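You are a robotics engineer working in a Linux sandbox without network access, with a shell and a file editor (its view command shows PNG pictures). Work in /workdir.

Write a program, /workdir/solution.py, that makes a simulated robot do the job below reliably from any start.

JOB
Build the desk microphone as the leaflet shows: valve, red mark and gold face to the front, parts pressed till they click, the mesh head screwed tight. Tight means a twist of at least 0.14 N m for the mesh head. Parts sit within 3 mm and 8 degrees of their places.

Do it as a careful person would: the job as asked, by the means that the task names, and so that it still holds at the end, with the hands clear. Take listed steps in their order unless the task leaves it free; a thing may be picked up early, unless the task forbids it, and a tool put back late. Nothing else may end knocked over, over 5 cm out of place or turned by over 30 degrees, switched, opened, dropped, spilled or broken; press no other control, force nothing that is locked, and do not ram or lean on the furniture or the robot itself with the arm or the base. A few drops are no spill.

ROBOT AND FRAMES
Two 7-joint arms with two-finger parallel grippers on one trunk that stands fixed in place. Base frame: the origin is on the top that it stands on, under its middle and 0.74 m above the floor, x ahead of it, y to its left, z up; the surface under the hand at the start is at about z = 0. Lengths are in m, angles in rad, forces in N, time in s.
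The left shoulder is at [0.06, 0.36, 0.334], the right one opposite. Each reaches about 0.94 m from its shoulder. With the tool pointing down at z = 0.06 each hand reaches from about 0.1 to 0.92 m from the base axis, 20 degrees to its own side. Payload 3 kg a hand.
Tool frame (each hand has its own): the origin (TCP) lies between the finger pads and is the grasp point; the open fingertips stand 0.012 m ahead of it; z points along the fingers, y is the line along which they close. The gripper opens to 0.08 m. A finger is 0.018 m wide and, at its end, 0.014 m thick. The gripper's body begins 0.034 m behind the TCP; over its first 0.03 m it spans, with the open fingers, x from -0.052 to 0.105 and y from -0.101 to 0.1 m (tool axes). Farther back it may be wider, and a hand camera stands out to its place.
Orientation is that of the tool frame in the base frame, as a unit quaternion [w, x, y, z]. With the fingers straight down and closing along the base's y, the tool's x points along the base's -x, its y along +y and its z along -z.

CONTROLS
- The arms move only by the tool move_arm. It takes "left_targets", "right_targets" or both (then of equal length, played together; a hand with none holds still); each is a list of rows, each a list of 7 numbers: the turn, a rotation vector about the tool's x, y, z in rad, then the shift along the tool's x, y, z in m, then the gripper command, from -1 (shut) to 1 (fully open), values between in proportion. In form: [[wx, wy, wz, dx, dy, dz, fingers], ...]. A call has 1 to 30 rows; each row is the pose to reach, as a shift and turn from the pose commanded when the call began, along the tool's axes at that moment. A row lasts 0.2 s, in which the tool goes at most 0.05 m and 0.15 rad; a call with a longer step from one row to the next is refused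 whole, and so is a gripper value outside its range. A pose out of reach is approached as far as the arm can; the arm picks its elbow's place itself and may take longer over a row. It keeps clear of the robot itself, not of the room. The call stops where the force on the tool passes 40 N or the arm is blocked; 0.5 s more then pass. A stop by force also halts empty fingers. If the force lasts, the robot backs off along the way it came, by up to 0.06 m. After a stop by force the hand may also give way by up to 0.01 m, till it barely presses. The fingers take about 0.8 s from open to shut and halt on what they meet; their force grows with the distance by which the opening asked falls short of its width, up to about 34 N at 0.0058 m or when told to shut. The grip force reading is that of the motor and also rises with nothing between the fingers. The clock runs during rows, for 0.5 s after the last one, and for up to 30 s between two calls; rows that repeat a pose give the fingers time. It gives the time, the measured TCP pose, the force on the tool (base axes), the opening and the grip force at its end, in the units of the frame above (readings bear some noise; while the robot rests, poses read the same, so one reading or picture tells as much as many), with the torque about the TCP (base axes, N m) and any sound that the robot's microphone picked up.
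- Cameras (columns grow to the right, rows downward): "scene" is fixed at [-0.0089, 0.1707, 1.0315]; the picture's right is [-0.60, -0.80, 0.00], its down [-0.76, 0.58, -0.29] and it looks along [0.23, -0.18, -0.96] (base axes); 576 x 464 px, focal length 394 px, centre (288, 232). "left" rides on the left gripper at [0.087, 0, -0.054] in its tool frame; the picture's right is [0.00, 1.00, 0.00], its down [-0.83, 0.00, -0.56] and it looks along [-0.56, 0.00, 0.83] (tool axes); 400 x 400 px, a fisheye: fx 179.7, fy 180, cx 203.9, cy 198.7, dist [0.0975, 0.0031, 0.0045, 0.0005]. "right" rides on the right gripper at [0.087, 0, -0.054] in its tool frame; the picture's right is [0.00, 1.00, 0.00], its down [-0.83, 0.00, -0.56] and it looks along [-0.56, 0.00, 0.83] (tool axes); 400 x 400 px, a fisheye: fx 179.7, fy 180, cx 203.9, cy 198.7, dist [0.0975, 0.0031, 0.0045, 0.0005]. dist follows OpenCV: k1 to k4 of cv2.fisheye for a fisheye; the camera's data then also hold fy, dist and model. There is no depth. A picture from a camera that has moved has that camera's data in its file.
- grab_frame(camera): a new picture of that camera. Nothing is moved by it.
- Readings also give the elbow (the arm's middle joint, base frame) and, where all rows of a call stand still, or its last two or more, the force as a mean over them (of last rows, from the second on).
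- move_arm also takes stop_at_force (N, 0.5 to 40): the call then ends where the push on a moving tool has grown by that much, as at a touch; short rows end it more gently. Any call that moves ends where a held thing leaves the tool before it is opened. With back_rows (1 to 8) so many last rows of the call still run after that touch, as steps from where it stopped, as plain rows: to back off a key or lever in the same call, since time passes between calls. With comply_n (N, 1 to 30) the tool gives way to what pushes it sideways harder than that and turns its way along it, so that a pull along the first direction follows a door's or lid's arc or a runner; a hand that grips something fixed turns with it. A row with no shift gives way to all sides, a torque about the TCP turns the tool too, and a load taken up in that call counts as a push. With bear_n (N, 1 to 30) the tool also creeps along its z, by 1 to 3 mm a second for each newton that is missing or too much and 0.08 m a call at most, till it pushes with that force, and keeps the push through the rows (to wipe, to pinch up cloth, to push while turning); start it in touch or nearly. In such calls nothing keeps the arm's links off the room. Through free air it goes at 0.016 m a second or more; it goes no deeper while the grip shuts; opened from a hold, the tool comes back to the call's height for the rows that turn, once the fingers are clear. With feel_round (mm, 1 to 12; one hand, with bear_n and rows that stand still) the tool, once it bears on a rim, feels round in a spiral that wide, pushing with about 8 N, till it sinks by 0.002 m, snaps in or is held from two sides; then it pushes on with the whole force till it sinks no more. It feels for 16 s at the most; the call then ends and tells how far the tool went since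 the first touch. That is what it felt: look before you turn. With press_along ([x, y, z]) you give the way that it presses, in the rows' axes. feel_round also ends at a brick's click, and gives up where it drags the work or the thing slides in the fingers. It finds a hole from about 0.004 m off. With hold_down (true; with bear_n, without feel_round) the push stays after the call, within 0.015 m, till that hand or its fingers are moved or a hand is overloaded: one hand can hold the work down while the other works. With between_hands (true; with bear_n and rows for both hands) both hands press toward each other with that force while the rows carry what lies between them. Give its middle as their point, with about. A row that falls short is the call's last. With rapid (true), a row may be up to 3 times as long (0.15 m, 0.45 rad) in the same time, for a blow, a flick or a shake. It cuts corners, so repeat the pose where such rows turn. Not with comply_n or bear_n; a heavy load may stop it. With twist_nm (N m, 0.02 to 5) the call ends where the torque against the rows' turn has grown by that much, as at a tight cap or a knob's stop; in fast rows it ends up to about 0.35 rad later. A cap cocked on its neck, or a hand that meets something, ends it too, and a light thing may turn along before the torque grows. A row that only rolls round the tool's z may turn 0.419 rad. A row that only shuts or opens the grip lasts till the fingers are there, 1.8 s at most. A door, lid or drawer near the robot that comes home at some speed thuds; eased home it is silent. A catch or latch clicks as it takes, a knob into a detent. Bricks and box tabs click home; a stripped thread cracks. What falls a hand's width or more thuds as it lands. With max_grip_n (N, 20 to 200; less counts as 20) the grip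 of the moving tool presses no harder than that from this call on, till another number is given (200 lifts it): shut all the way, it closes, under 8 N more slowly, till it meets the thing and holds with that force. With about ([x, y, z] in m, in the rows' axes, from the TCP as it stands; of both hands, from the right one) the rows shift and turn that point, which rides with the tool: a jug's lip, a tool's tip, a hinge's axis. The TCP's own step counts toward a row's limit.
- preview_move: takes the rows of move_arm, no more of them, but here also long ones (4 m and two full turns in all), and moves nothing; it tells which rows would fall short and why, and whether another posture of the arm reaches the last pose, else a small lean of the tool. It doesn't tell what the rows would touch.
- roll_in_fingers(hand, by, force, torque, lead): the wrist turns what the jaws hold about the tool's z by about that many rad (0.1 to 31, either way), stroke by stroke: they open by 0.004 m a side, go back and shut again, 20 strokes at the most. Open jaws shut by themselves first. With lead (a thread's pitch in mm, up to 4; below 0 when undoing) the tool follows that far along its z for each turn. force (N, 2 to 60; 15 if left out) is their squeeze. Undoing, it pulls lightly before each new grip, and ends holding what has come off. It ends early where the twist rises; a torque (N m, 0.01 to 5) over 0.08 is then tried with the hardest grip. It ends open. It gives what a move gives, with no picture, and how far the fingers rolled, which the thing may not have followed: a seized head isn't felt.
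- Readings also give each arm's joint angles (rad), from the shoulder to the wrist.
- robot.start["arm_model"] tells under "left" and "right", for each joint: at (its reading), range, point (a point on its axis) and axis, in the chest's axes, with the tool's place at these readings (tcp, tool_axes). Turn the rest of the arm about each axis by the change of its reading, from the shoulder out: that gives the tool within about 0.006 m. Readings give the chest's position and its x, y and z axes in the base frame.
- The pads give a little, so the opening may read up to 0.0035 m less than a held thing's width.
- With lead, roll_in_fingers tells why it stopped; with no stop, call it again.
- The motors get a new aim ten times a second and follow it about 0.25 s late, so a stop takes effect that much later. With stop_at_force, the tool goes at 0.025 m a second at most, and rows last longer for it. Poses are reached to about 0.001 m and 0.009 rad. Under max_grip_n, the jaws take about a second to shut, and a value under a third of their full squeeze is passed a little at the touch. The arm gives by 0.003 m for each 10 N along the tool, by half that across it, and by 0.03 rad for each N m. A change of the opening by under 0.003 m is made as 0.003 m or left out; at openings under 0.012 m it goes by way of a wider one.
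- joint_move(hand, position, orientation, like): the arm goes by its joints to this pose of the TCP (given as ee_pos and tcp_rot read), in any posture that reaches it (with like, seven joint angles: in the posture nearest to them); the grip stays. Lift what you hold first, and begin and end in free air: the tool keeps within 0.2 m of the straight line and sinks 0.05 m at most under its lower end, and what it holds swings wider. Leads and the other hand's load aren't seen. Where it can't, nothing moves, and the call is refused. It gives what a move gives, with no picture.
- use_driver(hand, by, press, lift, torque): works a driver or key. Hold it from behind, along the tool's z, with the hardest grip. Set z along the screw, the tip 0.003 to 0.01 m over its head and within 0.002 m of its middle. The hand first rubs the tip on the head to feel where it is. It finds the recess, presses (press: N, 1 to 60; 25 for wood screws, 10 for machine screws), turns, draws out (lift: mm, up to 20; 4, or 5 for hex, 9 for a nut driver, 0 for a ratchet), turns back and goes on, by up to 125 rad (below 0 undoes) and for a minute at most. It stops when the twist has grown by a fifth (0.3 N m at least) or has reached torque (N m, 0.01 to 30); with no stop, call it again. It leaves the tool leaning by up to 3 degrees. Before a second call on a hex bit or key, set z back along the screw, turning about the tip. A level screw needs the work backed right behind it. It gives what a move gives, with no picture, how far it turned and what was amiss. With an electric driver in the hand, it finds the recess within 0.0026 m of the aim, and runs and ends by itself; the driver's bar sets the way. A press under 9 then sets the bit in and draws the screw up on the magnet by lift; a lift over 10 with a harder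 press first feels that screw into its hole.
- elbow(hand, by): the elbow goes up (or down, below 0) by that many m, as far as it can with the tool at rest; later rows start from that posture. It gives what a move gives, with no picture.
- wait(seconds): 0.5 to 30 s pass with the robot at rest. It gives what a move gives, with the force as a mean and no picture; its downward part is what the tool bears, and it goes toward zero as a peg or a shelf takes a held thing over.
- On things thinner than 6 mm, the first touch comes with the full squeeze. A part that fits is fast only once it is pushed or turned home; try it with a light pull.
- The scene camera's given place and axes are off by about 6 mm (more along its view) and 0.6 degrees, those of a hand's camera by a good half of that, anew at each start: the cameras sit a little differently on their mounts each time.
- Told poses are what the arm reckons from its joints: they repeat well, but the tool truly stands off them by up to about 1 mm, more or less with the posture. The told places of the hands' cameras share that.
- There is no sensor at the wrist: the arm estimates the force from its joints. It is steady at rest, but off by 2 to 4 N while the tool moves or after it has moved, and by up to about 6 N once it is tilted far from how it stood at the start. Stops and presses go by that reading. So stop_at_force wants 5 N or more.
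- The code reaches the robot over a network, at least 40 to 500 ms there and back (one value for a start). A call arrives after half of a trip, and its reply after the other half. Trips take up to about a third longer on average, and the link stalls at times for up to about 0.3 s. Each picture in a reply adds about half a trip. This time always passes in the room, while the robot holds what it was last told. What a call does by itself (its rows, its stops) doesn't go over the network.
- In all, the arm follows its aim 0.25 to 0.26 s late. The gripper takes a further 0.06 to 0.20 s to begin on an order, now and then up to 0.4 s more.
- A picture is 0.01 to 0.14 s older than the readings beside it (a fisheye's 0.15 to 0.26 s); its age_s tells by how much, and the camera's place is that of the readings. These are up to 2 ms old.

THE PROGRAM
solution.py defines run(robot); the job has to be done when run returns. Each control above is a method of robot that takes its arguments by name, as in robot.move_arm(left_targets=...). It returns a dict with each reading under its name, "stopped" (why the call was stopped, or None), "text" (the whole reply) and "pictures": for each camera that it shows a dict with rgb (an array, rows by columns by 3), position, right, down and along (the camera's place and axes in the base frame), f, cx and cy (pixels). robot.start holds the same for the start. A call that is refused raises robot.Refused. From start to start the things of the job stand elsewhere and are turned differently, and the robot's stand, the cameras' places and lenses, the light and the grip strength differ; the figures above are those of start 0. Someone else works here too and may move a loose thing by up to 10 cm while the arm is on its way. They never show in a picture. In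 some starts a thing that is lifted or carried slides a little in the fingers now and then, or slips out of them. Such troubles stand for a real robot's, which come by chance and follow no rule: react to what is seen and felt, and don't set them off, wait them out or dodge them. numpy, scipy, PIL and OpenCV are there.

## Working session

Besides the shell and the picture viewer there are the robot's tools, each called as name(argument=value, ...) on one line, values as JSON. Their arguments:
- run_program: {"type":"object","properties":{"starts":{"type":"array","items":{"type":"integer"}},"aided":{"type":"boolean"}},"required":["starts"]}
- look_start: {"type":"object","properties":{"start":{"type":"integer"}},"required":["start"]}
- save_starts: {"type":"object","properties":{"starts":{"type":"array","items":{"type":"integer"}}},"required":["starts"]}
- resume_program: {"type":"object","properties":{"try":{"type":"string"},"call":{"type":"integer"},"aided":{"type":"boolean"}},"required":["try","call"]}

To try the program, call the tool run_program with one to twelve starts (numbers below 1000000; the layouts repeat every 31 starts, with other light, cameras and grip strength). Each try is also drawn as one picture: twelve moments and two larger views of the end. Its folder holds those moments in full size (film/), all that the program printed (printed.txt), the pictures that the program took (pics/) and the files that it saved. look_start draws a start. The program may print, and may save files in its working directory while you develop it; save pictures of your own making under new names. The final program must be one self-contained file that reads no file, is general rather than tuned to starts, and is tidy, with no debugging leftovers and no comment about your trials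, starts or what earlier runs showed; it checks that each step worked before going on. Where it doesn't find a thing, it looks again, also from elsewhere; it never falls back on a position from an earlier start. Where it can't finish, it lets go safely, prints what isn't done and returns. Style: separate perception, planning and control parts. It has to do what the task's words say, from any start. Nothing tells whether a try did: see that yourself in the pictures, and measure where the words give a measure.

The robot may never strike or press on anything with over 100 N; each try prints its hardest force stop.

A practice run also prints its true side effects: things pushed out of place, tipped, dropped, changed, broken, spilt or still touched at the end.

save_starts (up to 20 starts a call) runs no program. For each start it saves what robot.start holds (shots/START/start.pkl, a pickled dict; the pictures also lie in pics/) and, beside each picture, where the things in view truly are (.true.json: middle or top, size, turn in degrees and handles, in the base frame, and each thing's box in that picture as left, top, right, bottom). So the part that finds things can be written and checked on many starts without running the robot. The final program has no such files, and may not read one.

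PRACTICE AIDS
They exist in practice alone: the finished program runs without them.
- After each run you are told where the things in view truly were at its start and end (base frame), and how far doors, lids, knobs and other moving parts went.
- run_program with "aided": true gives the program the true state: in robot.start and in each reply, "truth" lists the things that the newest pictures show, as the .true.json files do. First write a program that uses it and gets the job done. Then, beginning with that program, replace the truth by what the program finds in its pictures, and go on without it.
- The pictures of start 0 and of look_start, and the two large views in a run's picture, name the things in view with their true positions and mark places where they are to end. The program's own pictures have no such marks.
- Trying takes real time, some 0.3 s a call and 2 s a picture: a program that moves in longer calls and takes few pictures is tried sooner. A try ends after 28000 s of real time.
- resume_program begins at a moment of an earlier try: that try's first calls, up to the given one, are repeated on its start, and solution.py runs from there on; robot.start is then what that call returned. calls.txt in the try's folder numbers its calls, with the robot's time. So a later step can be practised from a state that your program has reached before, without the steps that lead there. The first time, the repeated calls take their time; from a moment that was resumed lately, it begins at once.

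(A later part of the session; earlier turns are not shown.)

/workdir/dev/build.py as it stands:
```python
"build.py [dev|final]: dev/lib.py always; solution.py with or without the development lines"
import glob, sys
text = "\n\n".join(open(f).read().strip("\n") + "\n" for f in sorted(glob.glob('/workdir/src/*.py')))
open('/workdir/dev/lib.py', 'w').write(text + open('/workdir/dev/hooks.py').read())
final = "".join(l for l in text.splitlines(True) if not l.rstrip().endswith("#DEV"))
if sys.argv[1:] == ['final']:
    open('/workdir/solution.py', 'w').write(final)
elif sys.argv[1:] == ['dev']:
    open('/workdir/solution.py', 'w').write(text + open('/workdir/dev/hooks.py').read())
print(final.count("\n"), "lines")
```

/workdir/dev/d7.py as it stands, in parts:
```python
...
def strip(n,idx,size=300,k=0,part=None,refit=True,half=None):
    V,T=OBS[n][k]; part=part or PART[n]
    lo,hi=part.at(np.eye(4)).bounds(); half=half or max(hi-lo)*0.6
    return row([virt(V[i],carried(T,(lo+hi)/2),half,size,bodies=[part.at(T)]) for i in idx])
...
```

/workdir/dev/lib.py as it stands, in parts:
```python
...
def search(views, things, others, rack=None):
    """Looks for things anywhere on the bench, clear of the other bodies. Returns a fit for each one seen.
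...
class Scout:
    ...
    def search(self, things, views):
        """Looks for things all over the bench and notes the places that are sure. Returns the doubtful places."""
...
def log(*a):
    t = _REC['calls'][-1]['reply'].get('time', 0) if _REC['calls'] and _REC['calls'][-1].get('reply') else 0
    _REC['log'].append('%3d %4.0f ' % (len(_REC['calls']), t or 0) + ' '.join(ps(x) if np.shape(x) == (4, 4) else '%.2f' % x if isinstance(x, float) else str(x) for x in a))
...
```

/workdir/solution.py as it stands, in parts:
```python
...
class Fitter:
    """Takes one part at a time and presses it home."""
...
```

run_program(starts=[159,160,161,162,163,164,165,166,167,168])

```text
start 159: the program ran to its end; ended at 1151 s after 849 calls; force stops 0; side effects: none; picture: runs/080_start159/film.png
truly, at the start (base frame, m): microphone foot middle [0.28, -0.071, 0.025], turned -103.0 degrees; damper ring middle [0.261, 0.068, 0.005], turned -98.0 degrees; green amplifier board middle [0.32, -0.21, 0.036], turned -90.0 degrees; body sleeve middle [0.174, 0.259, 0.035], turned -117.0 degrees; transformer can middle [0.328, 0.06, 0.016], turned -63.0 degrees; microphone frame middle [0.124, -0.183, 0.041], turned -122.0 degrees; glass valve middle [0.315, -0.275, 0.038], turned -90.0 degrees; head plate middle [0.223, -0.243, 0.011], turned -75.0 degrees; gold capsule middle [0.315, -0.33, 0.037], turned -90.0 degrees; mesh head middle [0.125, 0.062, 0.032], turned -108.0 degrees; cream knob middle [0.268, 0.13, 0.009], turned -97.0 degrees; cream knob middle [0.291, 0.268, 0.009], turned -68.0 degrees; pop screen middle [0.315, -0.405, 0.091], turned -90.0 degrees; microphone leaflet middle [0.511, 0.15, 0.133], turned -81.0 degrees
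truly, at the end (base frame, m): microphone foot middle [0.278, -0.07, 0.025], turned -103.0 degrees; damper ring middle [0.29, -0.073, 0.033], turned -96.0 degrees; body sleeve middle [0.291, -0.073, 0.091], turned -173.0 degrees; transformer can middle [0.327, -0.026, 0.045], turned -59.0 degrees; microphone frame middle [0.29, -0.073, 0.079], turned -103.0 degrees; head plate middle [0.29, -0.073, 0.131], turned -103.0 degrees; mesh head middle [0.29, -0.073, 0.167], turned -135.0 degrees; cream knob middle [0.251, -0.009, 0.039], turned -95.0 degrees; cream knob middle [0.228, -0.114, 0.039], turned -111.0 degrees; pop screen middle [0.233, -0.06, 0.115], turned -102.0 degrees
The microphone is built.

start 160: the program ran to its end; ended at 1035 s after 784 calls; force stops 0; side effects: none; picture: runs/080_start160/film.png
truly, at the start (base frame, m): microphone foot middle [0.291, -0.062, 0.025], turned -109.0 degrees; damper ring middle [0.106, 0.013, 0.005], turned -72.0 degrees; green amplifier board middle [0.32, -0.21, 0.036], turned -90.0 degrees; body sleeve middle [0.299, 0.283, 0.035], turned -115.0 degrees; transformer can middle [0.318, 0.083, 0.016], turned -59.0 degrees; microphone frame middle [0.094, -0.074, 0.041], turned -71.0 degrees; glass valve middle [0.315, -0.275, 0.038], turned -90.0 degrees; head plate middle [0.197, -0.214, 0.011], turned -81.0 degrees; gold capsule middle [0.315, -0.33, 0.037], turned -90.0 degrees; mesh head middle [0.147, 0.161, 0.032], turned -91.0 degrees; cream knob middle [0.363, 0.142, 0.009], turned -113.0 degrees; cream knob middle [0.171, 0.222, 0.009], turned -114.0 degrees; pop screen middle [0.315, -0.405, 0.091], turned -90.0 degrees; microphone leaflet middle [0.543, 0.145, 0.133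], turned -98.0 degrees
truly, at the end (base frame, m): microphone foot middle [0.291, -0.062, 0.025], turned -109.0 degrees; damper ring middle [0.303, -0.066, 0.033], turned -76.0 degrees; body sleeve middle [0.302, -0.066, 0.091], turned -120.0 degrees; transformer can middle [0.344, -0.023, 0.045], turned -78.0 degrees; microphone frame middle [0.302, -0.066, 0.079], turned -109.0 degrees; head plate middle [0.302, -0.066, 0.131], turned -109.0 degrees; mesh head middle [0.302, -0.066, 0.167], turned -121.0 degrees; cream knob middle [0.271, 0.002, 0.039], turned -146.0 degrees; cream knob middle [0.236, -0.1, 0.039], turned 105.0 degrees; pop screen middle [0.247, -0.046, 0.115], turned -110.0 degrees
The microphone is built.

start 161: the program ran to its end; ended at 1253 s after 770 calls; force stops 0; side effects: none; picture: runs/080_start161/film.png
truly, at the start (base frame, m): microphone foot middle [0.265, -0.053, 0.025], turned -96.0 degrees; damper ring middle [0.229, 0.114, 0.005], turned -84.0 degrees; green amplifier board middle [0.32, -0.21, 0.036], turned -90.0 degrees; body sleeve middle [0.344, 0.278, 0.035], turned -103.0 degrees; transformer can middle [0.396, 0.045, 0.016], turned -80.0 degrees; microphone frame middle [0.21, -0.204, 0.041], turned -54.0 degrees; glass valve middle [0.315, -0.275, 0.038], turned -90.0 degrees; head plate middle [0.199, -0.33, 0.011], turned -97.0 degrees; gold capsule middle [0.315, -0.33, 0.037], turned -90.0 degrees; mesh head middle [0.126, 0.095, 0.032], turned -59.0 degrees; cream knob middle [0.319, 0.165, 0.009], turned -114.0 degrees; cream knob middle [0.365, 0.203, 0.009], turned -99.0 degrees; pop screen middle [0.315, -0.405, 0.091], turned -90.0 degrees; microphone leaflet middle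 [0.567, 0.082, 0.133], turned -101.0 degrees
truly, at the end (base frame, m): microphone foot middle [0.265, -0.053, 0.025], turned -96.0 degrees; damper ring middle [0.277, -0.054, 0.033], turned -105.0 degrees; body sleeve middle [0.278, -0.054, 0.091], turned -123.0 degrees; transformer can middle [0.309, -0.003, 0.045], turned -101.0 degrees; microphone frame middle [0.277, -0.054, 0.079], turned -96.0 degrees; head plate middle [0.277, -0.054, 0.131], turned -96.0 degrees; mesh head middle [0.277, -0.054, 0.167], turned -65.0 degrees; cream knob middle [0.22, -0.103, 0.039], turned -163.0 degrees; cream knob middle [0.231, 0.005, 0.039], turned -104.0 degrees; pop screen middle [0.219, -0.048, 0.115], turned -95.0 degrees
The microphone is built.

start 162: the program ran to its end; ended at 972 s after 774 calls; force stops 0; side effects: none; picture: runs/080_start162/film.png
truly, at the start (base frame, m): microphone foot middle [0.276, -0.063, 0.025], turned -93.0 degrees; damper ring middle [0.239, 0.115, 0.005], turned -123.0 degrees; green amplifier board middle [0.32, -0.21, 0.036], turned -90.0 degrees; body sleeve middle [0.135, 0.189, 0.035], turned -70.0 degrees; transformer can middle [0.414, 0.014, 0.016], turned -112.0 degrees; microphone frame middle [0.104, -0.08, 0.041], turned -111.0 degrees; glass valve middle [0.315, -0.275, 0.038], turned -90.0 degrees; head plate middle [0.23, -0.19, 0.011], turned -78.0 degrees; gold capsule middle [0.315, -0.33, 0.037], turned -90.0 degrees; mesh head middle [0.346, 0.086, 0.032], turned -61.0 degrees; cream knob middle [0.265, 0.194, 0.009], turned -79.0 degrees; cream knob middle [0.407, 0.151, 0.009], turned -81.0 degrees; pop screen middle [0.315, -0.405, 0.091], turned -90.0 degrees; microphone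 leaflet middle [0.576, -0.055, 0.133], turned -83.0 degrees
truly, at the end (base frame, m): microphone foot middle [0.276, -0.063, 0.025], turned -93.0 degrees; damper ring middle [0.288, -0.065, 0.033], turned -155.0 degrees; body sleeve middle [0.288, -0.064, 0.091], turned -28.0 degrees; transformer can middle [0.317, -0.011, 0.045], turned -145.0 degrees; microphone frame middle [0.288, -0.064, 0.079], turned -93.0 degrees; head plate middle [0.288, -0.064, 0.131], turned -94.0 degrees; mesh head middle [0.288, -0.064, 0.167], turned -64.0 degrees; cream knob middle [0.239, -0.007, 0.039], turned -83.0 degrees; cream knob middle [0.234, -0.115, 0.039], turned -127.0 degrees; pop screen middle [0.229, -0.061, 0.115], turned -93.0 degrees
The microphone is built.

start 163: the program ran to its end; ended at 1064 s after 826 calls; force stops 0; side effects: none; picture: runs/080_start163/film.png
truly, at the start (base frame, m): microphone foot middle [0.306, -0.024, 0.025], turned -96.0 degrees; damper ring middle [0.15, 0.031, 0.005], turned -88.0 degrees; green amplifier board middle [0.32, -0.16, 0.036], turned -90.0 degrees; body sleeve middle [0.346, 0.339, 0.035], turned -76.0 degrees; transformer can middle [0.319, 0.102, 0.016], turned -63.0 degrees; microphone frame middle [0.098, -0.083, 0.041], turned -83.0 degrees; glass valve middle [0.315, -0.225, 0.038], turned -90.0 degrees; head plate middle [0.126, -0.239, 0.011], turned -126.0 degrees; gold capsule middle [0.315, -0.28, 0.037], turned -90.0 degrees; mesh head middle [0.205, 0.225, 0.032], turned -109.0 degrees; cream knob middle [0.327, 0.215, 0.009], turned -73.0 degrees; cream knob middle [0.402, 0.279, 0.009], turned -90.0 degrees; pop screen middle [0.315, -0.355, 0.091], turned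 -90.0 degrees; microphone leaflet middle [0.563, 0.171, 0.133], turned -100.0 degrees
truly, at the end (base frame, m): microphone foot middle [0.306, -0.025, 0.025], turned -96.0 degrees; damper ring middle [0.318, -0.025, 0.033], turned -95.0 degrees; body sleeve middle [0.318, -0.026, 0.091], turned -120.0 degrees; transformer can middle [0.349, 0.025, 0.045], turned -84.0 degrees; microphone frame middle [0.318, -0.026, 0.079], turned -95.0 degrees; head plate middle [0.318, -0.026, 0.131], turned -96.0 degrees; mesh head middle [0.318, -0.026, 0.167], turned -129.0 degrees; cream knob middle [0.261, -0.074, 0.039], turned -169.0 degrees; cream knob middle [0.271, 0.033, 0.039], turned 24.0 degrees; pop screen middle [0.259, -0.02, 0.115], turned -96.0 degrees
Trying again: the body sleeve has slid in the fingers.
The microphone is built.

start 164: the program ran to its end; ended at 1012 s after 799 calls; force stops 0; side effects: none; picture: runs/080_start164/film.png
truly, at the start (base frame, m): microphone foot middle [0.248, -0.082, 0.025], turned -92.0 degrees; damper ring middle [0.221, 0.07, 0.005], turned -89.0 degrees; green amplifier board middle [0.32, -0.21, 0.036], turned -90.0 degrees; body sleeve middle [0.332, 0.309, 0.035], turned -115.0 degrees; transformer can middle [0.285, 0.079, 0.016], turned -106.0 degrees; microphone frame middle [0.128, -0.164, 0.041], turned -103.0 degrees; glass valve middle [0.315, -0.275, 0.038], turned -90.0 degrees; head plate middle [0.252, -0.234, 0.011], turned -62.0 degrees; gold capsule middle [0.315, -0.33, 0.037], turned -90.0 degrees; mesh head middle [0.144, 0.108, 0.032], turned -118.0 degrees; cream knob middle [0.297, 0.129, 0.009], turned -79.0 degrees; cream knob middle [0.243, 0.221,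 0.009], turned -117.0 degrees; pop screen middle [0.315, -0.405, 0.091], turned -90.0 degrees; microphone leaflet middle [0.563, 0.107, 0.133], turned -86.0 degrees
truly, at the end (base frame, m): microphone foot middle [0.247, -0.082, 0.025], turned -91.0 degrees; damper ring middle [0.259, -0.083, 0.033], turned -61.0 degrees; body sleeve middle [0.259, -0.082, 0.091], turned -132.0 degrees; transformer can middle [0.287, -0.029, 0.045], turned -121.0 degrees; microphone frame middle [0.259, -0.082, 0.079], turned -92.0 degrees; head plate middle [0.259, -0.082, 0.131], turned -92.0 degrees; mesh head middle [0.259, -0.082, 0.167], turned -135.0 degrees; cream knob middle [0.209, -0.027, 0.039], turned -66.0 degrees; cream knob middle [0.206, -0.135, 0.039], turned 151.0 degrees; pop screen middle [0.2, -0.081, 0.115], turned -92.0 degrees
Trying again: no longer in its place: transformer can.
The microphone is built.

start 165: the program ran to its end; ended at 1163 s after 832 calls; force stops 0; side effects: none; picture: runs/080_start165/film.png
truly, at the start (base frame, m): microphone foot middle [0.297, -0.06, 0.025], turned -105.0 degrees; damper ring middle [0.122, 0.039, 0.005], turned -118.0 degrees; green amplifier board middle [0.32, -0.21, 0.036], turned -90.0 degrees; body sleeve middle [0.137, 0.142, 0.035], turned -86.0 degrees; transformer can middle [0.386, 0.083, 0.016], turned -96.0 degrees; microphone frame middle [0.19, -0.214, 0.041], turned -88.0 degrees; glass valve middle [0.315, -0.275, 0.038], turned -90.0 degrees; head plate middle [0.206, -0.296, 0.011], turned -87.0 degrees; gold capsule middle [0.315, -0.33, 0.037], turned -90.0 degrees; mesh head middle [0.234, 0.216, 0.032], turned -104.0 degrees; cream knob middle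 [0.408, 0.129, 0.009], turned -83.0 degrees; cream knob middle [0.332, 0.241, 0.009], turned -61.0 degrees; pop screen middle [0.315, -0.405, 0.091], turned -90.0 degrees; microphone leaflet middle [0.571, -0.024, 0.133], turned -84.0 degrees
truly, at the end (base frame, m): microphone foot middle [0.297, -0.06, 0.025], turned -105.0 degrees; damper ring middle [0.309, -0.064, 0.033], turned -43.0 degrees; body sleeve middle [0.309, -0.064, 0.091], turned -101.0 degrees; transformer can middle [0.348, -0.018, 0.045], turned -111.0 degrees; microphone frame middle [0.309, -0.063, 0.079], turned -105.0 degrees; head plate middle [0.309, -0.063, 0.131], turned -104.0 degrees; mesh head middle [0.309, -0.063, 0.167], turned -134.0 degrees; cream knob middle [0.245, -0.102, 0.039], turned -159.0 degrees; cream knob middle [0.272, 0.002, 0.039], turned -61.0 degrees; pop screen middle [0.252, -0.048, 0.115], turned -105.0 degrees
The microphone is built.

start 166: the program ran to its end; ended at 1183 s after 818 calls; force stops 0; side effects: none; picture: runs/080_start166/film.png
truly, at the start (base frame, m): microphone foot middle [0.263, -0.069, 0.025], turned -99.0 degrees; damper ring middle [0.132, 0.043, 0.005], turned -106.0 degrees; green amplifier board middle [0.32, -0.21, 0.036], turned -90.0 degrees; body sleeve middle [0.191, 0.296, 0.035], turned -92.0 degrees; transformer can middle [0.315, 0.104, 0.016], turned -101.0 degrees; microphone frame middle [0.241, -0.208, 0.041], turned -113.0 degrees; glass valve middle [0.315, -0.275, 0.038], turned -90.0 degrees; head plate middle [0.121, -0.225, 0.011], turned -122.0 degrees; gold capsule middle [0.315, -0.33, 0.037], turned -90.0 degrees; mesh head middle [0.211, 0.195, 0.032], turned -102.0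 degrees; cream knob middle [0.218, 0.067, 0.009], turned -114.0 degrees; cream knob middle [0.297, 0.213, 0.009], turned -109.0 degrees; pop screen middle [0.315, -0.405, 0.091], turned -90.0 degrees; microphone leaflet middle [0.517, 0.046, 0.133], turned -76.0 degrees
truly, at the end (base frame, m): microphone foot middle [0.263, -0.069, 0.025], turned -99.0 degrees; damper ring middle [0.275, -0.07, 0.033], turned -145.0 degrees; body sleeve middle [0.275, -0.071, 0.091], turned -42.0 degrees; transformer can middle [0.309, -0.021, 0.045], turned -113.0 degrees; microphone frame middle [0.275, -0.071, 0.079], turned -99.0 degrees; head plate middle [0.275, -0.071, 0.131], turned -100.0 degrees; mesh head middle [0.275, -0.071, 0.167], turned -126.0 degrees; cream knob middle [0.232, -0.009, 0.039], turned -124.0 degrees; cream knob middle [0.215, -0.116, 0.039], turned -163.0 degrees; pop screen middle [0.217, -0.061, 0.115], turned -99.0 degrees
The microphone is built.

start 167: the program ran to its end; ended at 1030 s after 745 calls; force stops 0; side effects: none; picture: runs/080_start167/film.png
truly, at the start (base frame, m): microphone foot middle [0.301, -0.068, 0.025], turned -102.0 degrees; damper ring middle [0.15, 0.082, 0.005], turned -89.0 degrees; green amplifier board middle [0.32, -0.21, 0.036], turned -90.0 degrees; body sleeve middle [0.326, 0.308, 0.035], turned -54.0 degrees; transformer can middle [0.183, -0.01, 0.016], turned -58.0 degrees; microphone frame middle [0.208, -0.219, 0.041], turned -68.0 degrees; glass valve middle [0.315, -0.275, 0.038], turned -90.0 degrees; head plate middle [0.227, -0.344, 0.011], turned -109.0 degrees; gold capsule middle [0.315, -0.33, 0.037], turned -90.0 degrees; mesh head middle [0.2, 0.172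, 0.032], turned -71.0 degrees; cream knob middle [0.306, 0.134, 0.009], turned -89.0 degrees; cream knob middle [0.304, 0.226, 0.009], turned -114.0 degrees; pop screen middle [0.315, -0.405, 0.091], turned -90.0 degrees; microphone leaflet middle [0.535, -0.115, 0.133], turned -89.0 degrees
truly, at the end (base frame, m): microphone foot middle [0.301, -0.068, 0.025], turned -102.0 degrees; damper ring middle [0.313, -0.071, 0.033], turned -131.0 degrees; body sleeve middle [0.313, -0.07, 0.091], turned -37.0 degrees; transformer can middle [0.349, -0.023, 0.045], turned -71.0 degrees; microphone frame middle [0.313, -0.07, 0.079], turned -102.0 degrees; head plate middle [0.313, -0.07, 0.131], turned -102.0 degrees; mesh head middle [0.313, -0.07, 0.167], turned -94.0 degrees; cream knob middle [0.273, -0.007, 0.039], turned -86.0 degrees; cream knob middle [0.251, -0.112, 0.039], turned -135.0 degrees; pop screen middle [0.255, -0.058, 0.115], turned -102.0 degrees
The microphone is built.

start 168: the program ran to its end; ended at 1151 s after 865 calls; force stops 0; side effects: none; picture: runs/080_start168/film.png
truly, at the start (base frame, m): microphone foot middle [0.292, -0.04, 0.025], turned -84.0 degrees; damper ring middle [0.163, 0.022, 0.005], turned -69.0 degrees; green amplifier board middle [0.32, -0.21, 0.036], turned -90.0 degrees; body sleeve middle [0.201, 0.278, 0.035], turned -111.0 degrees; transformer can middle [0.349, 0.081, 0.016], turned -116.0 degrees; microphone frame middle [0.191, -0.19, 0.041], turned -66.0 degrees; glass valve middle [0.315, -0.275, 0.038], turned -90.0 degrees; head plate middle [0.185, -0.321, 0.011], turned -125.0 degrees; gold capsule middle [0.315, -0.33, 0.037], turned -90.0 degrees; mesh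 head middle [0.241, 0.186, 0.032], turned -79.0 degrees; cream knob middle [0.37, 0.153, 0.009], turned -118.0 degrees; cream knob middle [0.234, 0.107, 0.009], turned -118.0 degrees; pop screen middle [0.315, -0.405, 0.091], turned -90.0 degrees; microphone leaflet middle [0.508, 0.089, 0.133], turned -90.0 degrees
truly, at the end (base frame, m): microphone foot middle [0.292, -0.04, 0.025], turned -84.0 degrees; damper ring middle [0.305, -0.039, 0.033], turned -53.0 degrees; body sleeve middle [0.304, -0.038, 0.091], turned 165.0 degrees; transformer can middle [0.324, 0.018, 0.045], turned -94.0 degrees; microphone frame middle [0.304, -0.039, 0.079], turned -84.0 degrees; head plate middle [0.304, -0.039, 0.131], turned -86.0 degrees; mesh head middle [0.304, -0.039, 0.167], turned -103.0 degrees; cream knob middle [0.258, -0.098, 0.039], turned 9.0 degrees; cream knob middle [0.246, 0.009, 0.039], turned -113.0 degrees; pop screen middle [0.245, -0.045, 0.115], turned -83.0 degrees
Trying again: the mesh head has slid in the fingers.
Trying again: the fingers missed the mesh head.
Trying again: the left arm did not get through: the robot refused the move.
Trying again: the left arm did not get through: the robot refused the move.
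The microphone is built.
```

View /workdir/runs/080_start168/film.png

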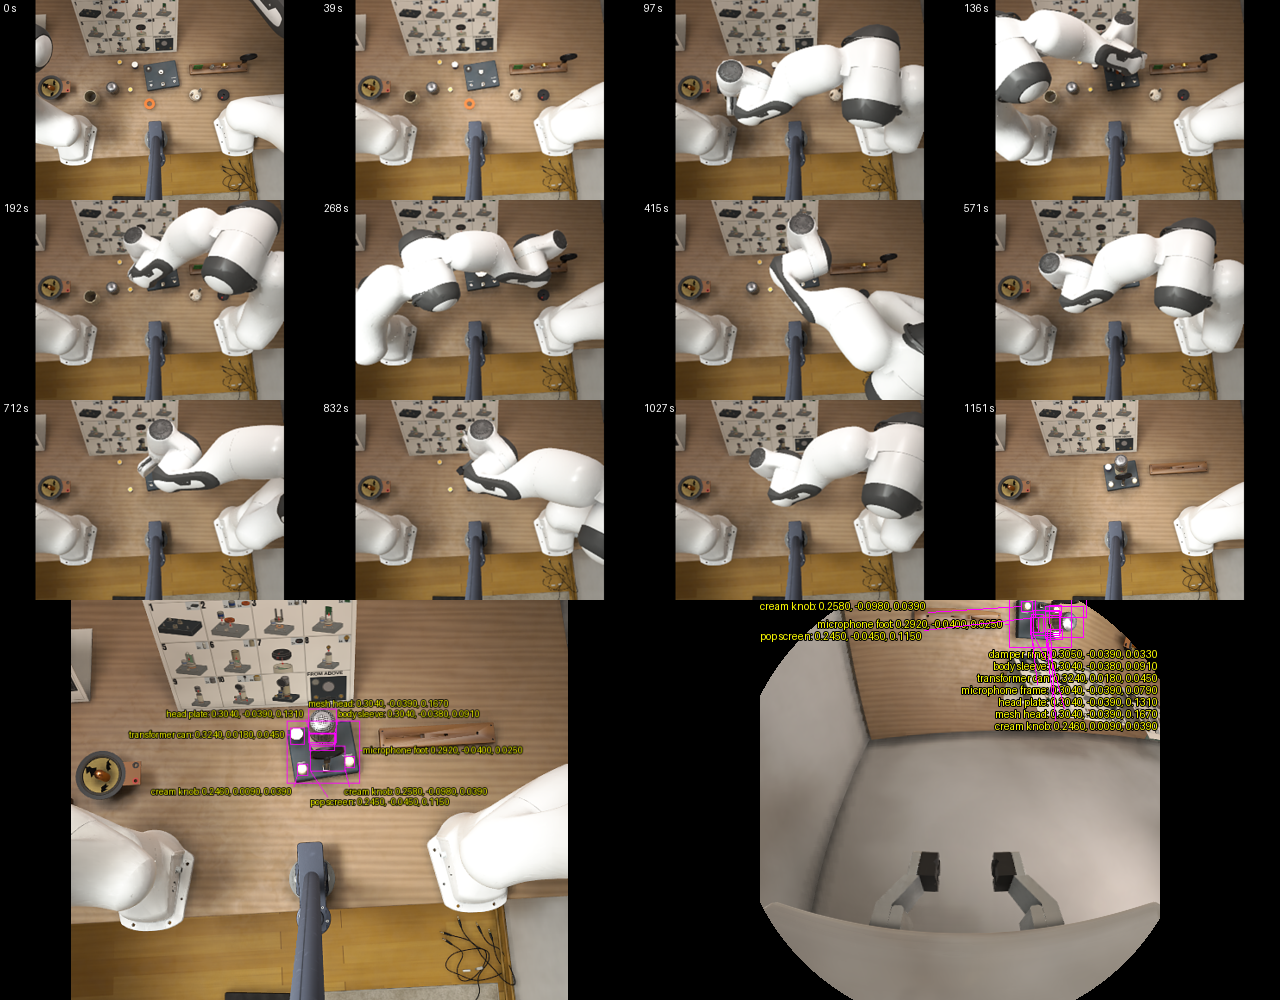

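```bash
cd /workdir; ls runs/080_start168 runs/080_start168/film; ls runs/080_start168/pics | wc -l; sed -n '1,3p;400,410p' runs/080_start168/calls.txt; cat runs/080_start168/printed.txt; df -h . | tail -1
```

```text
runs/080_start168:
calls.txt
film
film.png
pics
printed.txt
solution.py

runs/080_start168/film:
00_0s.png
01_39s.png
02_97s.png
03_136s.png
04_192s.png
05_268s.png
06_415s.png
07_571s.png
08_712s.png
09_832s.png
10_1027s.png
11_1151s.png
220
1 2.4 s joint_move
2 3.7 s wait
3 3.8 s grab_frame
400 552.0 s move_arm
401 552.9 s move_arm
402 553.7 s move_arm
403 554.6 s move_arm
404 555.9 s move_arm
405 557.4 s move_arm
406 558.6 s move_arm
407 559.8 s wait
408 559.9 s grab_frame
409 562.9 s move_arm
410 565.6 s joint_move
Trying again: the mesh head has slid in the fingers.
Trying again: the fingers missed the mesh head.
Trying again: the left arm did not get through: the robot refused the move.
Trying again: the left arm did not get through: the robot refused the move.
The microphone is built.
/dev/vda        252G  8.6G   73G  11% /
```

```bash
cd /workdir; python - <<'EOF'
import glob,re,collections
res=collections.defaultdict(list)
for f in sorted(glob.glob('runs/*/log.txt'))+sorted(glob.glob('runs/*/printed.txt')):
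    step=None; snaps=0
    for l in open(f):
        if m:=re.search(r'----- (?:fit the )?(.*)',l): step=m.group(1).strip(); snaps=0
        if 'snap' in l: snaps+=1
        if ' press ' in l and step:
            F=[int(x) for x in re.findall(r':-?\d+,-?\d+,(-?\d+)',l)]
            if F: res[step].append((max(F),snaps,f.split('/')[1]))
for s,r in res.items():
    no=[x for x in r if not x[1]]
    print(s,len(r),'snapped',len(r)-len(no),'hardest presses without snap',sorted(no)[::-1][:4])
EOF
```

```text
damper ring 61 snapped 0 hardest presses without snap [(16, 0, '076_start158'), (16, 0, '076_start157'), (16, 0, '076_start154'), (16, 0, '076_start149')]
transformer can 55 snapped 55 hardest presses without snap []
frame 55 snapped 55 hardest presses without snap []
green board 55 snapped 0 hardest presses without snap [(16, 0, '063_start121'), (15, 0, '076_start150'), (15, 0, '076_start148'), (15, 0, '074_start145')]
glass valve 55 snapped 55 hardest presses without snap []
body sleeve 53 snapped 0 hardest presses without snap [(17, 0, '066_start130'), (17, 0, '066_start117'), (16, 0, '074_start145'), (16, 0, '074_start144')]
head plate 55 snapped 53 hardest presses without snap [(33, 0, '065_start132'), (30, 0, '065_start132')]
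gold capsule 52 snapped 52 hardest presses without snap []
left knob 45 snapped 45 hardest presses without snap []
right knob 44 snapped 44 hardest presses without snap []
pop screen 50 snapped 50 hardest presses without snap []
```

```bash
cd /workdir; ls dev/*.png | head -30; ls runs | head -40 | tr '\n' ' '; grep -l -i "leaflet" dev/*.py | head
```

```text
dev/m.png
dev/m2.png
003_start3 004_start3 005_start3 006_start3 007_start3 008_start9 009_start9 010_start9 011_start9 012_start9 013_start9 014_start31 014_start35 014_start36 014_start37 014_start39 014_start42 014_start46 014_start48 014_start52 014_start54 014_start56 014_start58 015_start37 015_start54 016_start33 016_start40 017_start33 018_start33 019_start33 020_start33 021_start33 022_start33 023_start33 024_start33 025_start33 026_start33 027_start33 028_start33 029_start33 dev/d2.py
dev/d9.py
dev/e_slip.py
dev/exp.py
dev/final_a.py
dev/fr2.py
dev/fr3.py
dev/hooks.py
dev/lib.py
dev/p1.py
```

```bash
cd /workdir; grep -h -i -E "press|snap|click" runs/00[3-9]*/printed.txt runs/01[0-3]*/printed.txt | cut -c1-220 | head -50; python dev/build.py dev; cat >> solution.py <<'EOF'
Fitter.FIRM = Fitter.HARDEST = 33
_restore = restore_state
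def restore_state(rig, bench, steps): del steps[7:]
EOF
```

```text
    if d.go(h,look_pose(c,0.13,D(hd),D(tl),D(15))): d.snap(h,n+' lying')
press          t 83.8 pos [259.7 -83.   44.2] F [-0.2 -0.7  1.1] M [0.02, -0.06, 0.02] gap 46.2 grip 19.3 ["stopped in row 4 (left hand): the force on the tool changed by as much as was asked; the commanded pose now lies
press          t 122.6 pos [288.3 -28.1  48.9] F [-0.8  1.1  1.5] M [-0.15, -0.23, 0.15] gap 28.9 grip 20.6 ['heard: snap', 'stops so far: 1, the hardest at 40 N', 'stopped in row 5 (right hand): the force on the tool pa
press          t 155.4 pos [269.2 -83.  101.9] F [ 1.6  6.5 13. ] M [0.24, -0.08, -0.12] gap 44.5 grip 21.0 ['heard: snap', 'stops so far: 1, the hardest at 40 N']
press          t 184.9 pos [269.2 -83.2 172. ] F [-1.   0.2  2.3] M [0.0, -0.09, -0.06] gap 1.0 grip 40.6 ['stops so far: 1, the hardest at 40 N', "stopped in row 4 (left hand): the force on the tool changed by as much a
press          t 216.0 pos [248.7 -81.9  95.7] F [ 0.9  1.5 -3.9] M [-0.12, -0.22, -0.13] gap 18.0 grip 20.9 ['heard: snap', 'stops so far: 1, the hardest at 40 N', "stopped in row 5 (left hand): the force on the tool ch
press          t 261.3 pos [260.2 -81.  104.1] F [-0.5  0.9 -0.7] M [0.02, -0.02, 0.18] gap 53.7 grip 20.1 ['stops so far: 2, the hardest at 40 N', 'stopped in row 6 (right hand): the force on the tool passed its limit a
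press          t 302.4 pos [259.8 -83.4 138.8] F [ 1.  -0.7  1.1] M [0.05, 0.02, 0.09] gap 53.0 grip 19.5 ['heard: snap', 'stops so far: 2, the hardest at 40 N', "stopped in row 6 (left hand): the force on the tool chang
touch          t 330.5 pos [259.5 -83.2 174. ] F [ 1.8 -0.9 -4.3] M [-0.17, -0.17, 0.05] gap 11.9 grip 17.0 ['heard: snap', 'stops so far: 2, the hardest at 40 N', "stopped in row 4 (left hand): the force on the tool cha
press          t 333.2 pos [260.3 -84.6 166.9] F [-0.7  0.8  0.1] M [-0.15, -0.21, -0.04] gap 11.9 grip 19.9 ['heard: pop, pop', 'stops so far: 2, the hardest at 40 N', "stopped in row 5 (left hand): the force on the too
ease           t 335.1 pos [260.  -83.4 169.4] F [0.4 1.3 0.4] M [0.0, -0.12, -0.17] gap 11.9 grip 19.3 ['heard: snap', 'stops so far: 2, the hardest at 40 N']
touch          t 112.4 pos [287.8 -28.8  54.9] F [ 0.7  3.6 -4.4] M [-0.11, -0.15, 0.06] gap 28.6 grip 41.1 ['heard: snap']
bear 20        t 151.7 pos [267.4 -82.8 106.5] F [ 0.4  8.8 17.7] M [-0.03, -0.02, -0.09] gap 44.5 grip 41.1 ['heard: snap']
bear 17        t 227.7 pos [248.6 -81.5  97.8] F [-1.1  2.1 16.7] M [0.13, 0.01, -0.04] gap 17.7 grip 41.6 ['heard: snap']
bear 20        t 317.9 pos [260.2 -83.5 139.5] F [-2.6  5.8 17.8] M [-0.1, -0.04, -0.02] gap 52.7 grip 41.5 ['heard: snap']
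bear 20        t 350.5 pos [259.5 -83.9 173.9] F [-5.4  6.  17.8] M [0.07, -0.03, 0.08] gap 11.6 grip 41.3 ['heard: snap']
open           t 390.4 pos [259.7 -82.4 186.1] F [-0.2  0.7  0. ] M [0.02, 0.06, 0.09] gap 63.6 grip 0.0 ['heard: snap']
bear 17        t 553.9 pos [209.6 -26.8  48.2] F [-3.3 -3.2 17.8] M [-0.04, 0.01, 0.13] gap 21.1 grip 41.0 ['heard: snap']
touch          t 587.5 pos [234.  106.9  59.7] F [ 0.1 -0.4  0.6] M [-0.1, 0.0, -0.15] gap 20.7 grip 40.9 ['the left forearm leant on something, up to 47 N', 'heard: pop', 'hardest press of base, trunk or arm so far: 47 
feel           t 588.7 pos [235.7 105.6  58.9] F [ 0.3  0.1 -0.2] M [-0.13, 0.16, -0.15] gap 20.7 grip 40.9 ['the left forearm leant on something, up to 45 N', 'hardest press of base, trunk or arm so far: 47 N']
touch2         t 589.7 pos [237.  104.   57.9] F [-0.2  0.4 -0.3] M [-0.25, -0.07, -0.04] gap 20.7 grip 41.1 ['the left forearm leant on something, up to 43 N', 'hardest press of base, trunk or arm so far: 47 N']
bear 8         t 590.8 pos [238.7 101.4  57.5] F [0.2 1.5 0.7] M [-0.3, 0.05, -0.1] gap 20.7 grip 41.4 ['the left forearm leant on something, up to 43 N', 'hardest press of base, trunk or arm so far: 47 N']
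bear 11        t 591.9 pos [239.6  99.9  57.4] F [0.5 1.6 1. ] M [-0.24, 0.1, -0.1] gap 20.7 grip 40.9 ['the left forearm leant on something, up to 43 N', 'hardest press of base, trunk or arm so far: 47 N']
bear 14        t 592.9 pos [241.   98.1  56.5] F [0.1 0.9 0.6] M [-0.24, 0.06, -0.13] gap 20.7 grip 40.4 ['the left forearm leant on something, up to 43 N', 'hardest press of base, trunk or arm so far: 47 N']
bear 17        t 593.8 pos [243.   96.   56.6] F [0.2 0.2 0.5] M [-0.13, 0.1, -0.13] gap 20.7 grip 41.1 ['the left forearm leant on something, up to 43 N', 'hardest press of base, trunk or arm so far: 47 N']
bear 20        t 594.8 pos [244.7  93.8  55.9] F [0.9 0.8 0.3] M [-0.02, 0.24, -0.05] gap 20.7 grip 41.1 ['the left forearm leant on something, up to 44 N', 'hardest press of base, trunk or arm so far: 47 N']
bear 23        t 595.8 pos [246.5  91.2  55.8] F [ 0.2 -0.5 -0.5] M [0.02, 0.04, -0.09] gap 20.7 grip 41.4 ['the left forearm leant on something, up to 42 N', 'hardest press of base, trunk or arm so far: 47 N']
bear 26        t 596.7 pos [247.9  88.8  55. ] F [ 0.7 -0.7  1.4] M [-0.11, 0.02, -0.06] gap 20.7 grip 40.7 ['the left forearm leant on something, up to 43 N', 'hardest press of base, trunk or arm so far: 47 N']
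open           t 598.9 pos [248.   88.7  55.1] F [-0.3  0.4 -0.7] M [-0.06, -0.05, -0.08] gap 31.6 grip 0.1 ['the left forearm leant on something, up to 14 N', 'hardest press of base, trunk or arm so far: 47 N']
down           t 614.7 pos [ 315.  -404.9  166.5] F [0.5 0.2 0. ] M [0.03, -0.07, 0.18] gap 20.7 grip 0.0 ['hardest press of base, trunk or arm so far: 47 N']
grip           t 615.9 pos [ 315.  -404.9  166.4] F [0.6 0.1 0. ] M [0.04, -0.1, 0.17] gap 5.4 grip 40.6 ['hardest press of base, trunk or arm so far: 47 N']
lift           t 617.5 pos [ 315.2 -405.3  217. ] F [-0.2  0.1  0. ] M [0.06, -0.05, -0.26] gap 5.4 grip 41.0 ['hardest press of base, trunk or arm so far: 47 N']
touch          t 629.4 pos [201.5 -81.  192. ] F [-0.1  0.9  2. ] M [0.14, -0.18, 0.05] gap 5.4 grip 41.6 ['hardest press of base, trunk or arm so far: 47 N']
bear 8         t 630.9 pos [201.6 -81.3 191.9] F [-0.5  1.9  6.7] M [0.17, -0.1, 0.1] gap 5.4 grip 40.8 ['hardest press of base, trunk or arm so far: 47 N']
bear 11        t 632.5 pos [201.7 -81.6 191.6] F [-0.9  2.8 11. ] M [0.26, -0.07, 0.1] gap 5.4 grip 40.8 ['hardest press of base, trunk or arm so far: 47 N']
bear 14        t 634.1 pos [201.6 -81.2 191.6] F [-0.3  1.9 12.3] M [0.23, -0.05, 0.15] gap 5.4 grip 41.1 ['hardest press of base, trunk or arm so far: 47 N']
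bear 17        t 635.7 pos [201.5 -81.3 190.6] F [-2.   4.7 17.4] M [0.37, 0.01, 0.09] gap 5.4 grip 40.9 ['heard: snap', 'hardest press of base, trunk or arm so far: 47 N']
open           t 638.7 pos [201.  -80.7 190.5] F [ 0.5 -0.2  0.8] M [0.11, -0.12, 0.03] gap 15.6 grip 0.0 ['hardest press of base, trunk or arm so far: 47 N']
2451 lines
```

run_program(starts=[147,151], aided=true)

```text
start 147: the program ran to its end; ended at 418 s after 332 calls; force stops 0; side effects: none; picture: runs/081_start147/film.png
truly, at the start (base frame, m): microphone foot middle [0.237, -0.061, 0.025], turned -95.0 degrees; damper ring middle [0.218, 0.067, 0.005], turned -105.0 degrees; green amplifier board middle [0.32, -0.21, 0.036], turned -90.0 degrees; body sleeve middle [0.215, 0.268, 0.035], turned -70.0 degrees; transformer can middle [0.311, 0.098, 0.016], turned -67.0 degrees; microphone frame middle [0.132, -0.207, 0.041], turned -77.0 degrees; glass valve middle [0.315, -0.275, 0.038], turned -90.0 degrees; head plate middle [0.24, -0.279, 0.011], turned -113.0 degrees; gold capsule middle [0.315, -0.33, 0.037], turned -90.0 degrees; mesh head middle [0.189, 0.181, 0.032], turned -112.0 degrees; cream knob middle [0.288, 0.149, 0.009], turned -86.0 degrees; cream knob middle [0.309, 0.239, 0.009], turned -64.0 degrees; pop screen middle [0.315, -0.405, 0.091], turned -90.0 degrees; microphone leaflet middle [0.527, 0.12, 0.133], turned -105.0 degrees
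truly, at the end (base frame, m): microphone foot middle [0.237, -0.061, 0.025], turned -95.0 degrees; damper ring middle [0.249, -0.062, 0.033], turned -125.0 degrees; green amplifier board middle [0.258, -0.064, 0.089], turned -95.0 degrees; body sleeve middle [0.25, -0.063, 0.091], turned -104.0 degrees; transformer can middle [0.28, -0.011, 0.045], turned -71.0 degrees; microphone frame middle [0.249, -0.062, 0.079], turned -95.0 degrees; glass valve middle [0.237, -0.061, 0.085], turned -64.0 degrees; head plate middle [0.24, -0.279, 0.011], turned -113.0 degrees; gold capsule middle [0.315, -0.33, 0.037], turned -90.0 degrees; mesh head middle [0.149, 0.225, 0.032], turned -112.0 degrees; cream knob middle [0.288, 0.149, 0.009], turned -86.0 degrees; cream knob middle [0.309, 0.239, 0.009], turned -64.0 degrees; pop screen middle [0.315, -0.405, 0.091], turned -90.0 degrees
Trying again: no longer in its place: mesh head.
The microphone is built.

start 151: the program ran to its end; ended at 514 s after 334 calls; force stops 0; side effects: none; picture: runs/081_start151/film.png
truly, at the start (base frame, m): microphone foot middle [0.266, -0.073, 0.025], turned -100.0 degrees; damper ring middle [0.141, 0.089, 0.005], turned -69.0 degrees; green amplifier board middle [0.32, -0.21, 0.036], turned -90.0 degrees; body sleeve middle [0.129, 0.181, 0.035], turned -63.0 degrees; transformer can middle [0.312, 0.059, 0.016], turned -101.0 degrees; microphone frame middle [0.116, -0.079, 0.041], turned -64.0 degrees; glass valve middle [0.315, -0.275, 0.038], turned -90.0 degrees; head plate middle [0.178, -0.259, 0.011], turned -114.0 degrees; gold capsule middle [0.315, -0.33, 0.037], turned -90.0 degrees; mesh head middle [0.212, 0.174, 0.032], turned -101.0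 degrees; cream knob middle [0.238, 0.108, 0.009], turned -76.0 degrees; cream knob middle [0.377, 0.139, 0.009], turned -59.0 degrees; pop screen middle [0.315, -0.405, 0.091], turned -90.0 degrees; microphone leaflet middle [0.573, -0.052, 0.133], turned -78.0 degrees
truly, at the end (base frame, m): microphone foot middle [0.266, -0.073, 0.025], turned -100.0 degrees; damper ring middle [0.278, -0.076, 0.033], turned 131.0 degrees; green amplifier board middle [0.286, -0.078, 0.089], turned -101.0 degrees; body sleeve middle [0.277, -0.075, 0.091], turned -74.0 degrees; transformer can middle [0.313, -0.027, 0.045], turned -98.0 degrees; microphone frame middle [0.277, -0.076, 0.079], turned -101.0 degrees; glass valve middle [0.266, -0.073, 0.085], turned -69.0 degrees; head plate middle [0.178, -0.259, 0.011], turned -114.0 degrees; gold capsule middle [0.315, -0.33, 0.037], turned -90.0 degrees; mesh head middle [0.212, 0.174, 0.032], turned -101.0 degrees; cream knob middle [0.238, 0.108, 0.009], turned -76.0 degrees; cream knob middle [0.377, 0.139, 0.009], turned -59.0 degrees; pop screen middle [0.315, -0.405, 0.091], turned -90.0 degrees
Trying again: the fingers did not get down to the transformer can.
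The microphone is built.
```

```bash
cd /workdir; cp dev/final_a.py solution.py; for r in $(ls runs | tail -2); do echo == $r; dev/L $r 260 | grep -E -- "-----|press|after|heard|TROUBLE|GAVE|Error"; done
```

```text
== 081_start147
 0 0 ----- find the parts
 59 0 ----- fit the damper ring
 94 138 press -1.5:-1,-3,8 -1.5:1,-3,11 -1.5:-0,-1,14 -1.5:-1,-2,17 -1.5:-2,-3,21 -1.5:0,-4,23 -1.5:0,-4,23 -1.5:-2,-2,26 -1.5:-2,-2,29 -1.5:-1,-3,32 -1.5:-1,-4,34
 99 0 after [-0.8 -0.1 0.1] [0. 0. -0.] 0.92 59
 99 0 ----- fit the transformer can
103 0 TROUBLE no longer in its place: mesh head
137 194 ~ move_arm heard: snap
137 194 press 1.2:-1,-1,8 1.1:0,-2,11 1.0:-1,-1,13 0.9:-1,-1,15 -0.1:-1,-2,18
142 0 after [0.3 0.4 0.2] [0. 0. 0.] 0.81 74
142 0 ----- fit the frame
182 248 ~ move_arm heard: snap
182 248 press 1.8:-5,-1,7 1.8:-3,0,10 1.8:-3,0,10 1.7:-2,-1,12 1.7:-3,0,14 1.6:-3,1,17 1.6:-4,1,20 0.7:-3,5,20
187 0 after [0. 0.1 0.6] [0. 0. -0.3] 0.71 157
187 0 ----- fit the green board
230 298 press -0.1:-1,1,5 -0.2:-2,4,9 -0.2:-2,2,11 -0.2:-2,3,13 -0.2:-2,2,15 -0.2:-1,3,17 -0.3:-3,4,21 -0.3:-2,4,20 -0.3:-2,3,25 -0.3:-2,3,24 -0.3:0,4,26 -0.4:-2,3,29 -0.4:-2,4,31 -0.5:-0,5,34
235 0 after [0.2 0. -0.] [0. 0. -0.1] 0.37 14
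235 0 ----- fit the glass valve
279 349 ~ move_arm heard: snap
279 349 press 3.1:-3,1,7 2.8:-3,2,9 2.7:-4,2,10 2.6:-4,3,12 2.5:-2,4,15 2.5:-3,3,16 2.5:-3,4,19 2.5:-3,3,20 2.1:-4,4,23 2.0:-4,4,23 2.0:-5,2,24 1.1:-5,2,26 1.0:-6,2,27 -0.2:-6,4,26
284 0 after [-0.5 -0.3 -1.] [0. 0. -0.] 0.51 39
284 0 ----- fit the body sleeve
325 408 press -0.4:-2,-4,9 -0.4:-0,-1,10 -0.4:-0,-2,13 -0.4:-1,-3,16 -0.4:-2,-4,19 -0.4:-2,-5,22 -0.4:-2,-5,22 -0.4:-4,-2,24 -0.5:-2,-2,26 -0.6:-2,-4,29 -2.8:-1,-2,26 -3.0:-1,-3,29 -3.0:-1,-3,29 -5.5:-1,1,26
330 0 after [0.4 -0.1 0.3] [0. 0. -0.] 0.68 114
== 081_start151
 0 0 ----- find the parts
 56 0 ----- fit the damper ring
 92 162 press -0.9:-3,3,6 -0.9:-1,0,10 -0.9:-1,-1,13 -0.9:-1,-2,16 -0.9:-1,-2,16 -0.9:-5,-1,20 -0.9:-3,-0,22 -0.9:-1,-3,25 -0.9:-4,-2,28 -0.9:-3,-1,31 -1.0:-3,-2,34
 97 0 after [0.3 0.1 -0.] [0. 0. 0.] 0.91 50
 97 0 ----- fit the transformer can
108 192 TROUBLE the fingers did not get down to the transformer can
149 260 ~ move_arm heard: snap
149 260 press 1.5:-2,1,6 1.4:-3,0,9 1.4:-4,-0,11 1.3:-2,-2,13 1.3:-3,1,13 1.2:-3,0,15 0.3:-1,-2,16
154 0 after [0. 0.1 0.4] [0. 0. 0.] 0.82 70
154 0 ----- fit the frame
192 319 ~ move_arm heard: snap
192 319 press 1.9:-1,2,6 1.8:-0,1,7 1.8:-0,1,8 1.8:-1,2,10 1.7:-2,2,13 1.7:-2,3,15 1.6:-1,2,17 1.6:-1,2,17 0.6:-3,4,19
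197 0 after [0.1 0.5 0.4] [0. 0. 0.2] 0.71 163
197 0 ----- fit the green board
241 380 press 0.2:-1,1,6 0.2:-0,1,8 0.2:-2,3,11 0.2:-1,2,12 0.2:-1,3,15 0.1:-1,4,17 0.1:-1,4,17 0.1:-1,2,21 0.1:-1,2,21 0.1:-2,3,24 0.1:-2,4,26 -0.0:-2,5,29 -0.0:-1,4,30 -0.0:-1,4,33 -0.0:-2,3,35
246 0 after [0.6 -0. -0.] [0. 0. -0.3] 0.54 8
246 0 ----- fit the glass valve
281 433 ~ move_arm heard: snap
281 433 press 2.3:-0,1,5 2.3:-0,2,8 2.2:-2,1,10 2.2:-2,4,13 2.1:-3,3,15 2.1:-1,2,17 2.1:-1,3,17 1.3:-3,4,18
286 0 after [-0.8 -0. -1.7] [0. 0. 0.] 0.65 41
286 0 ----- fit the body sleeve
327 502 press -0.5:-0,1,4 -0.5:-2,-2,10 -0.5:-3,-2,12 -0.5:-3,-3,15 -0.5:-2,-1,14 -0.5:-2,-1,17 -0.5:-3,-2,20 -0.5:-4,-3,23 -0.6:-3,-2,24 -0.6:-3,-2,27 -0.6:-4,-3,30 -0.6:-3,-2,32 -0.7:-4,-3,35
332 0 after [-0.6 1. 0.1] [0. 0. 0.] 0.87 107
```

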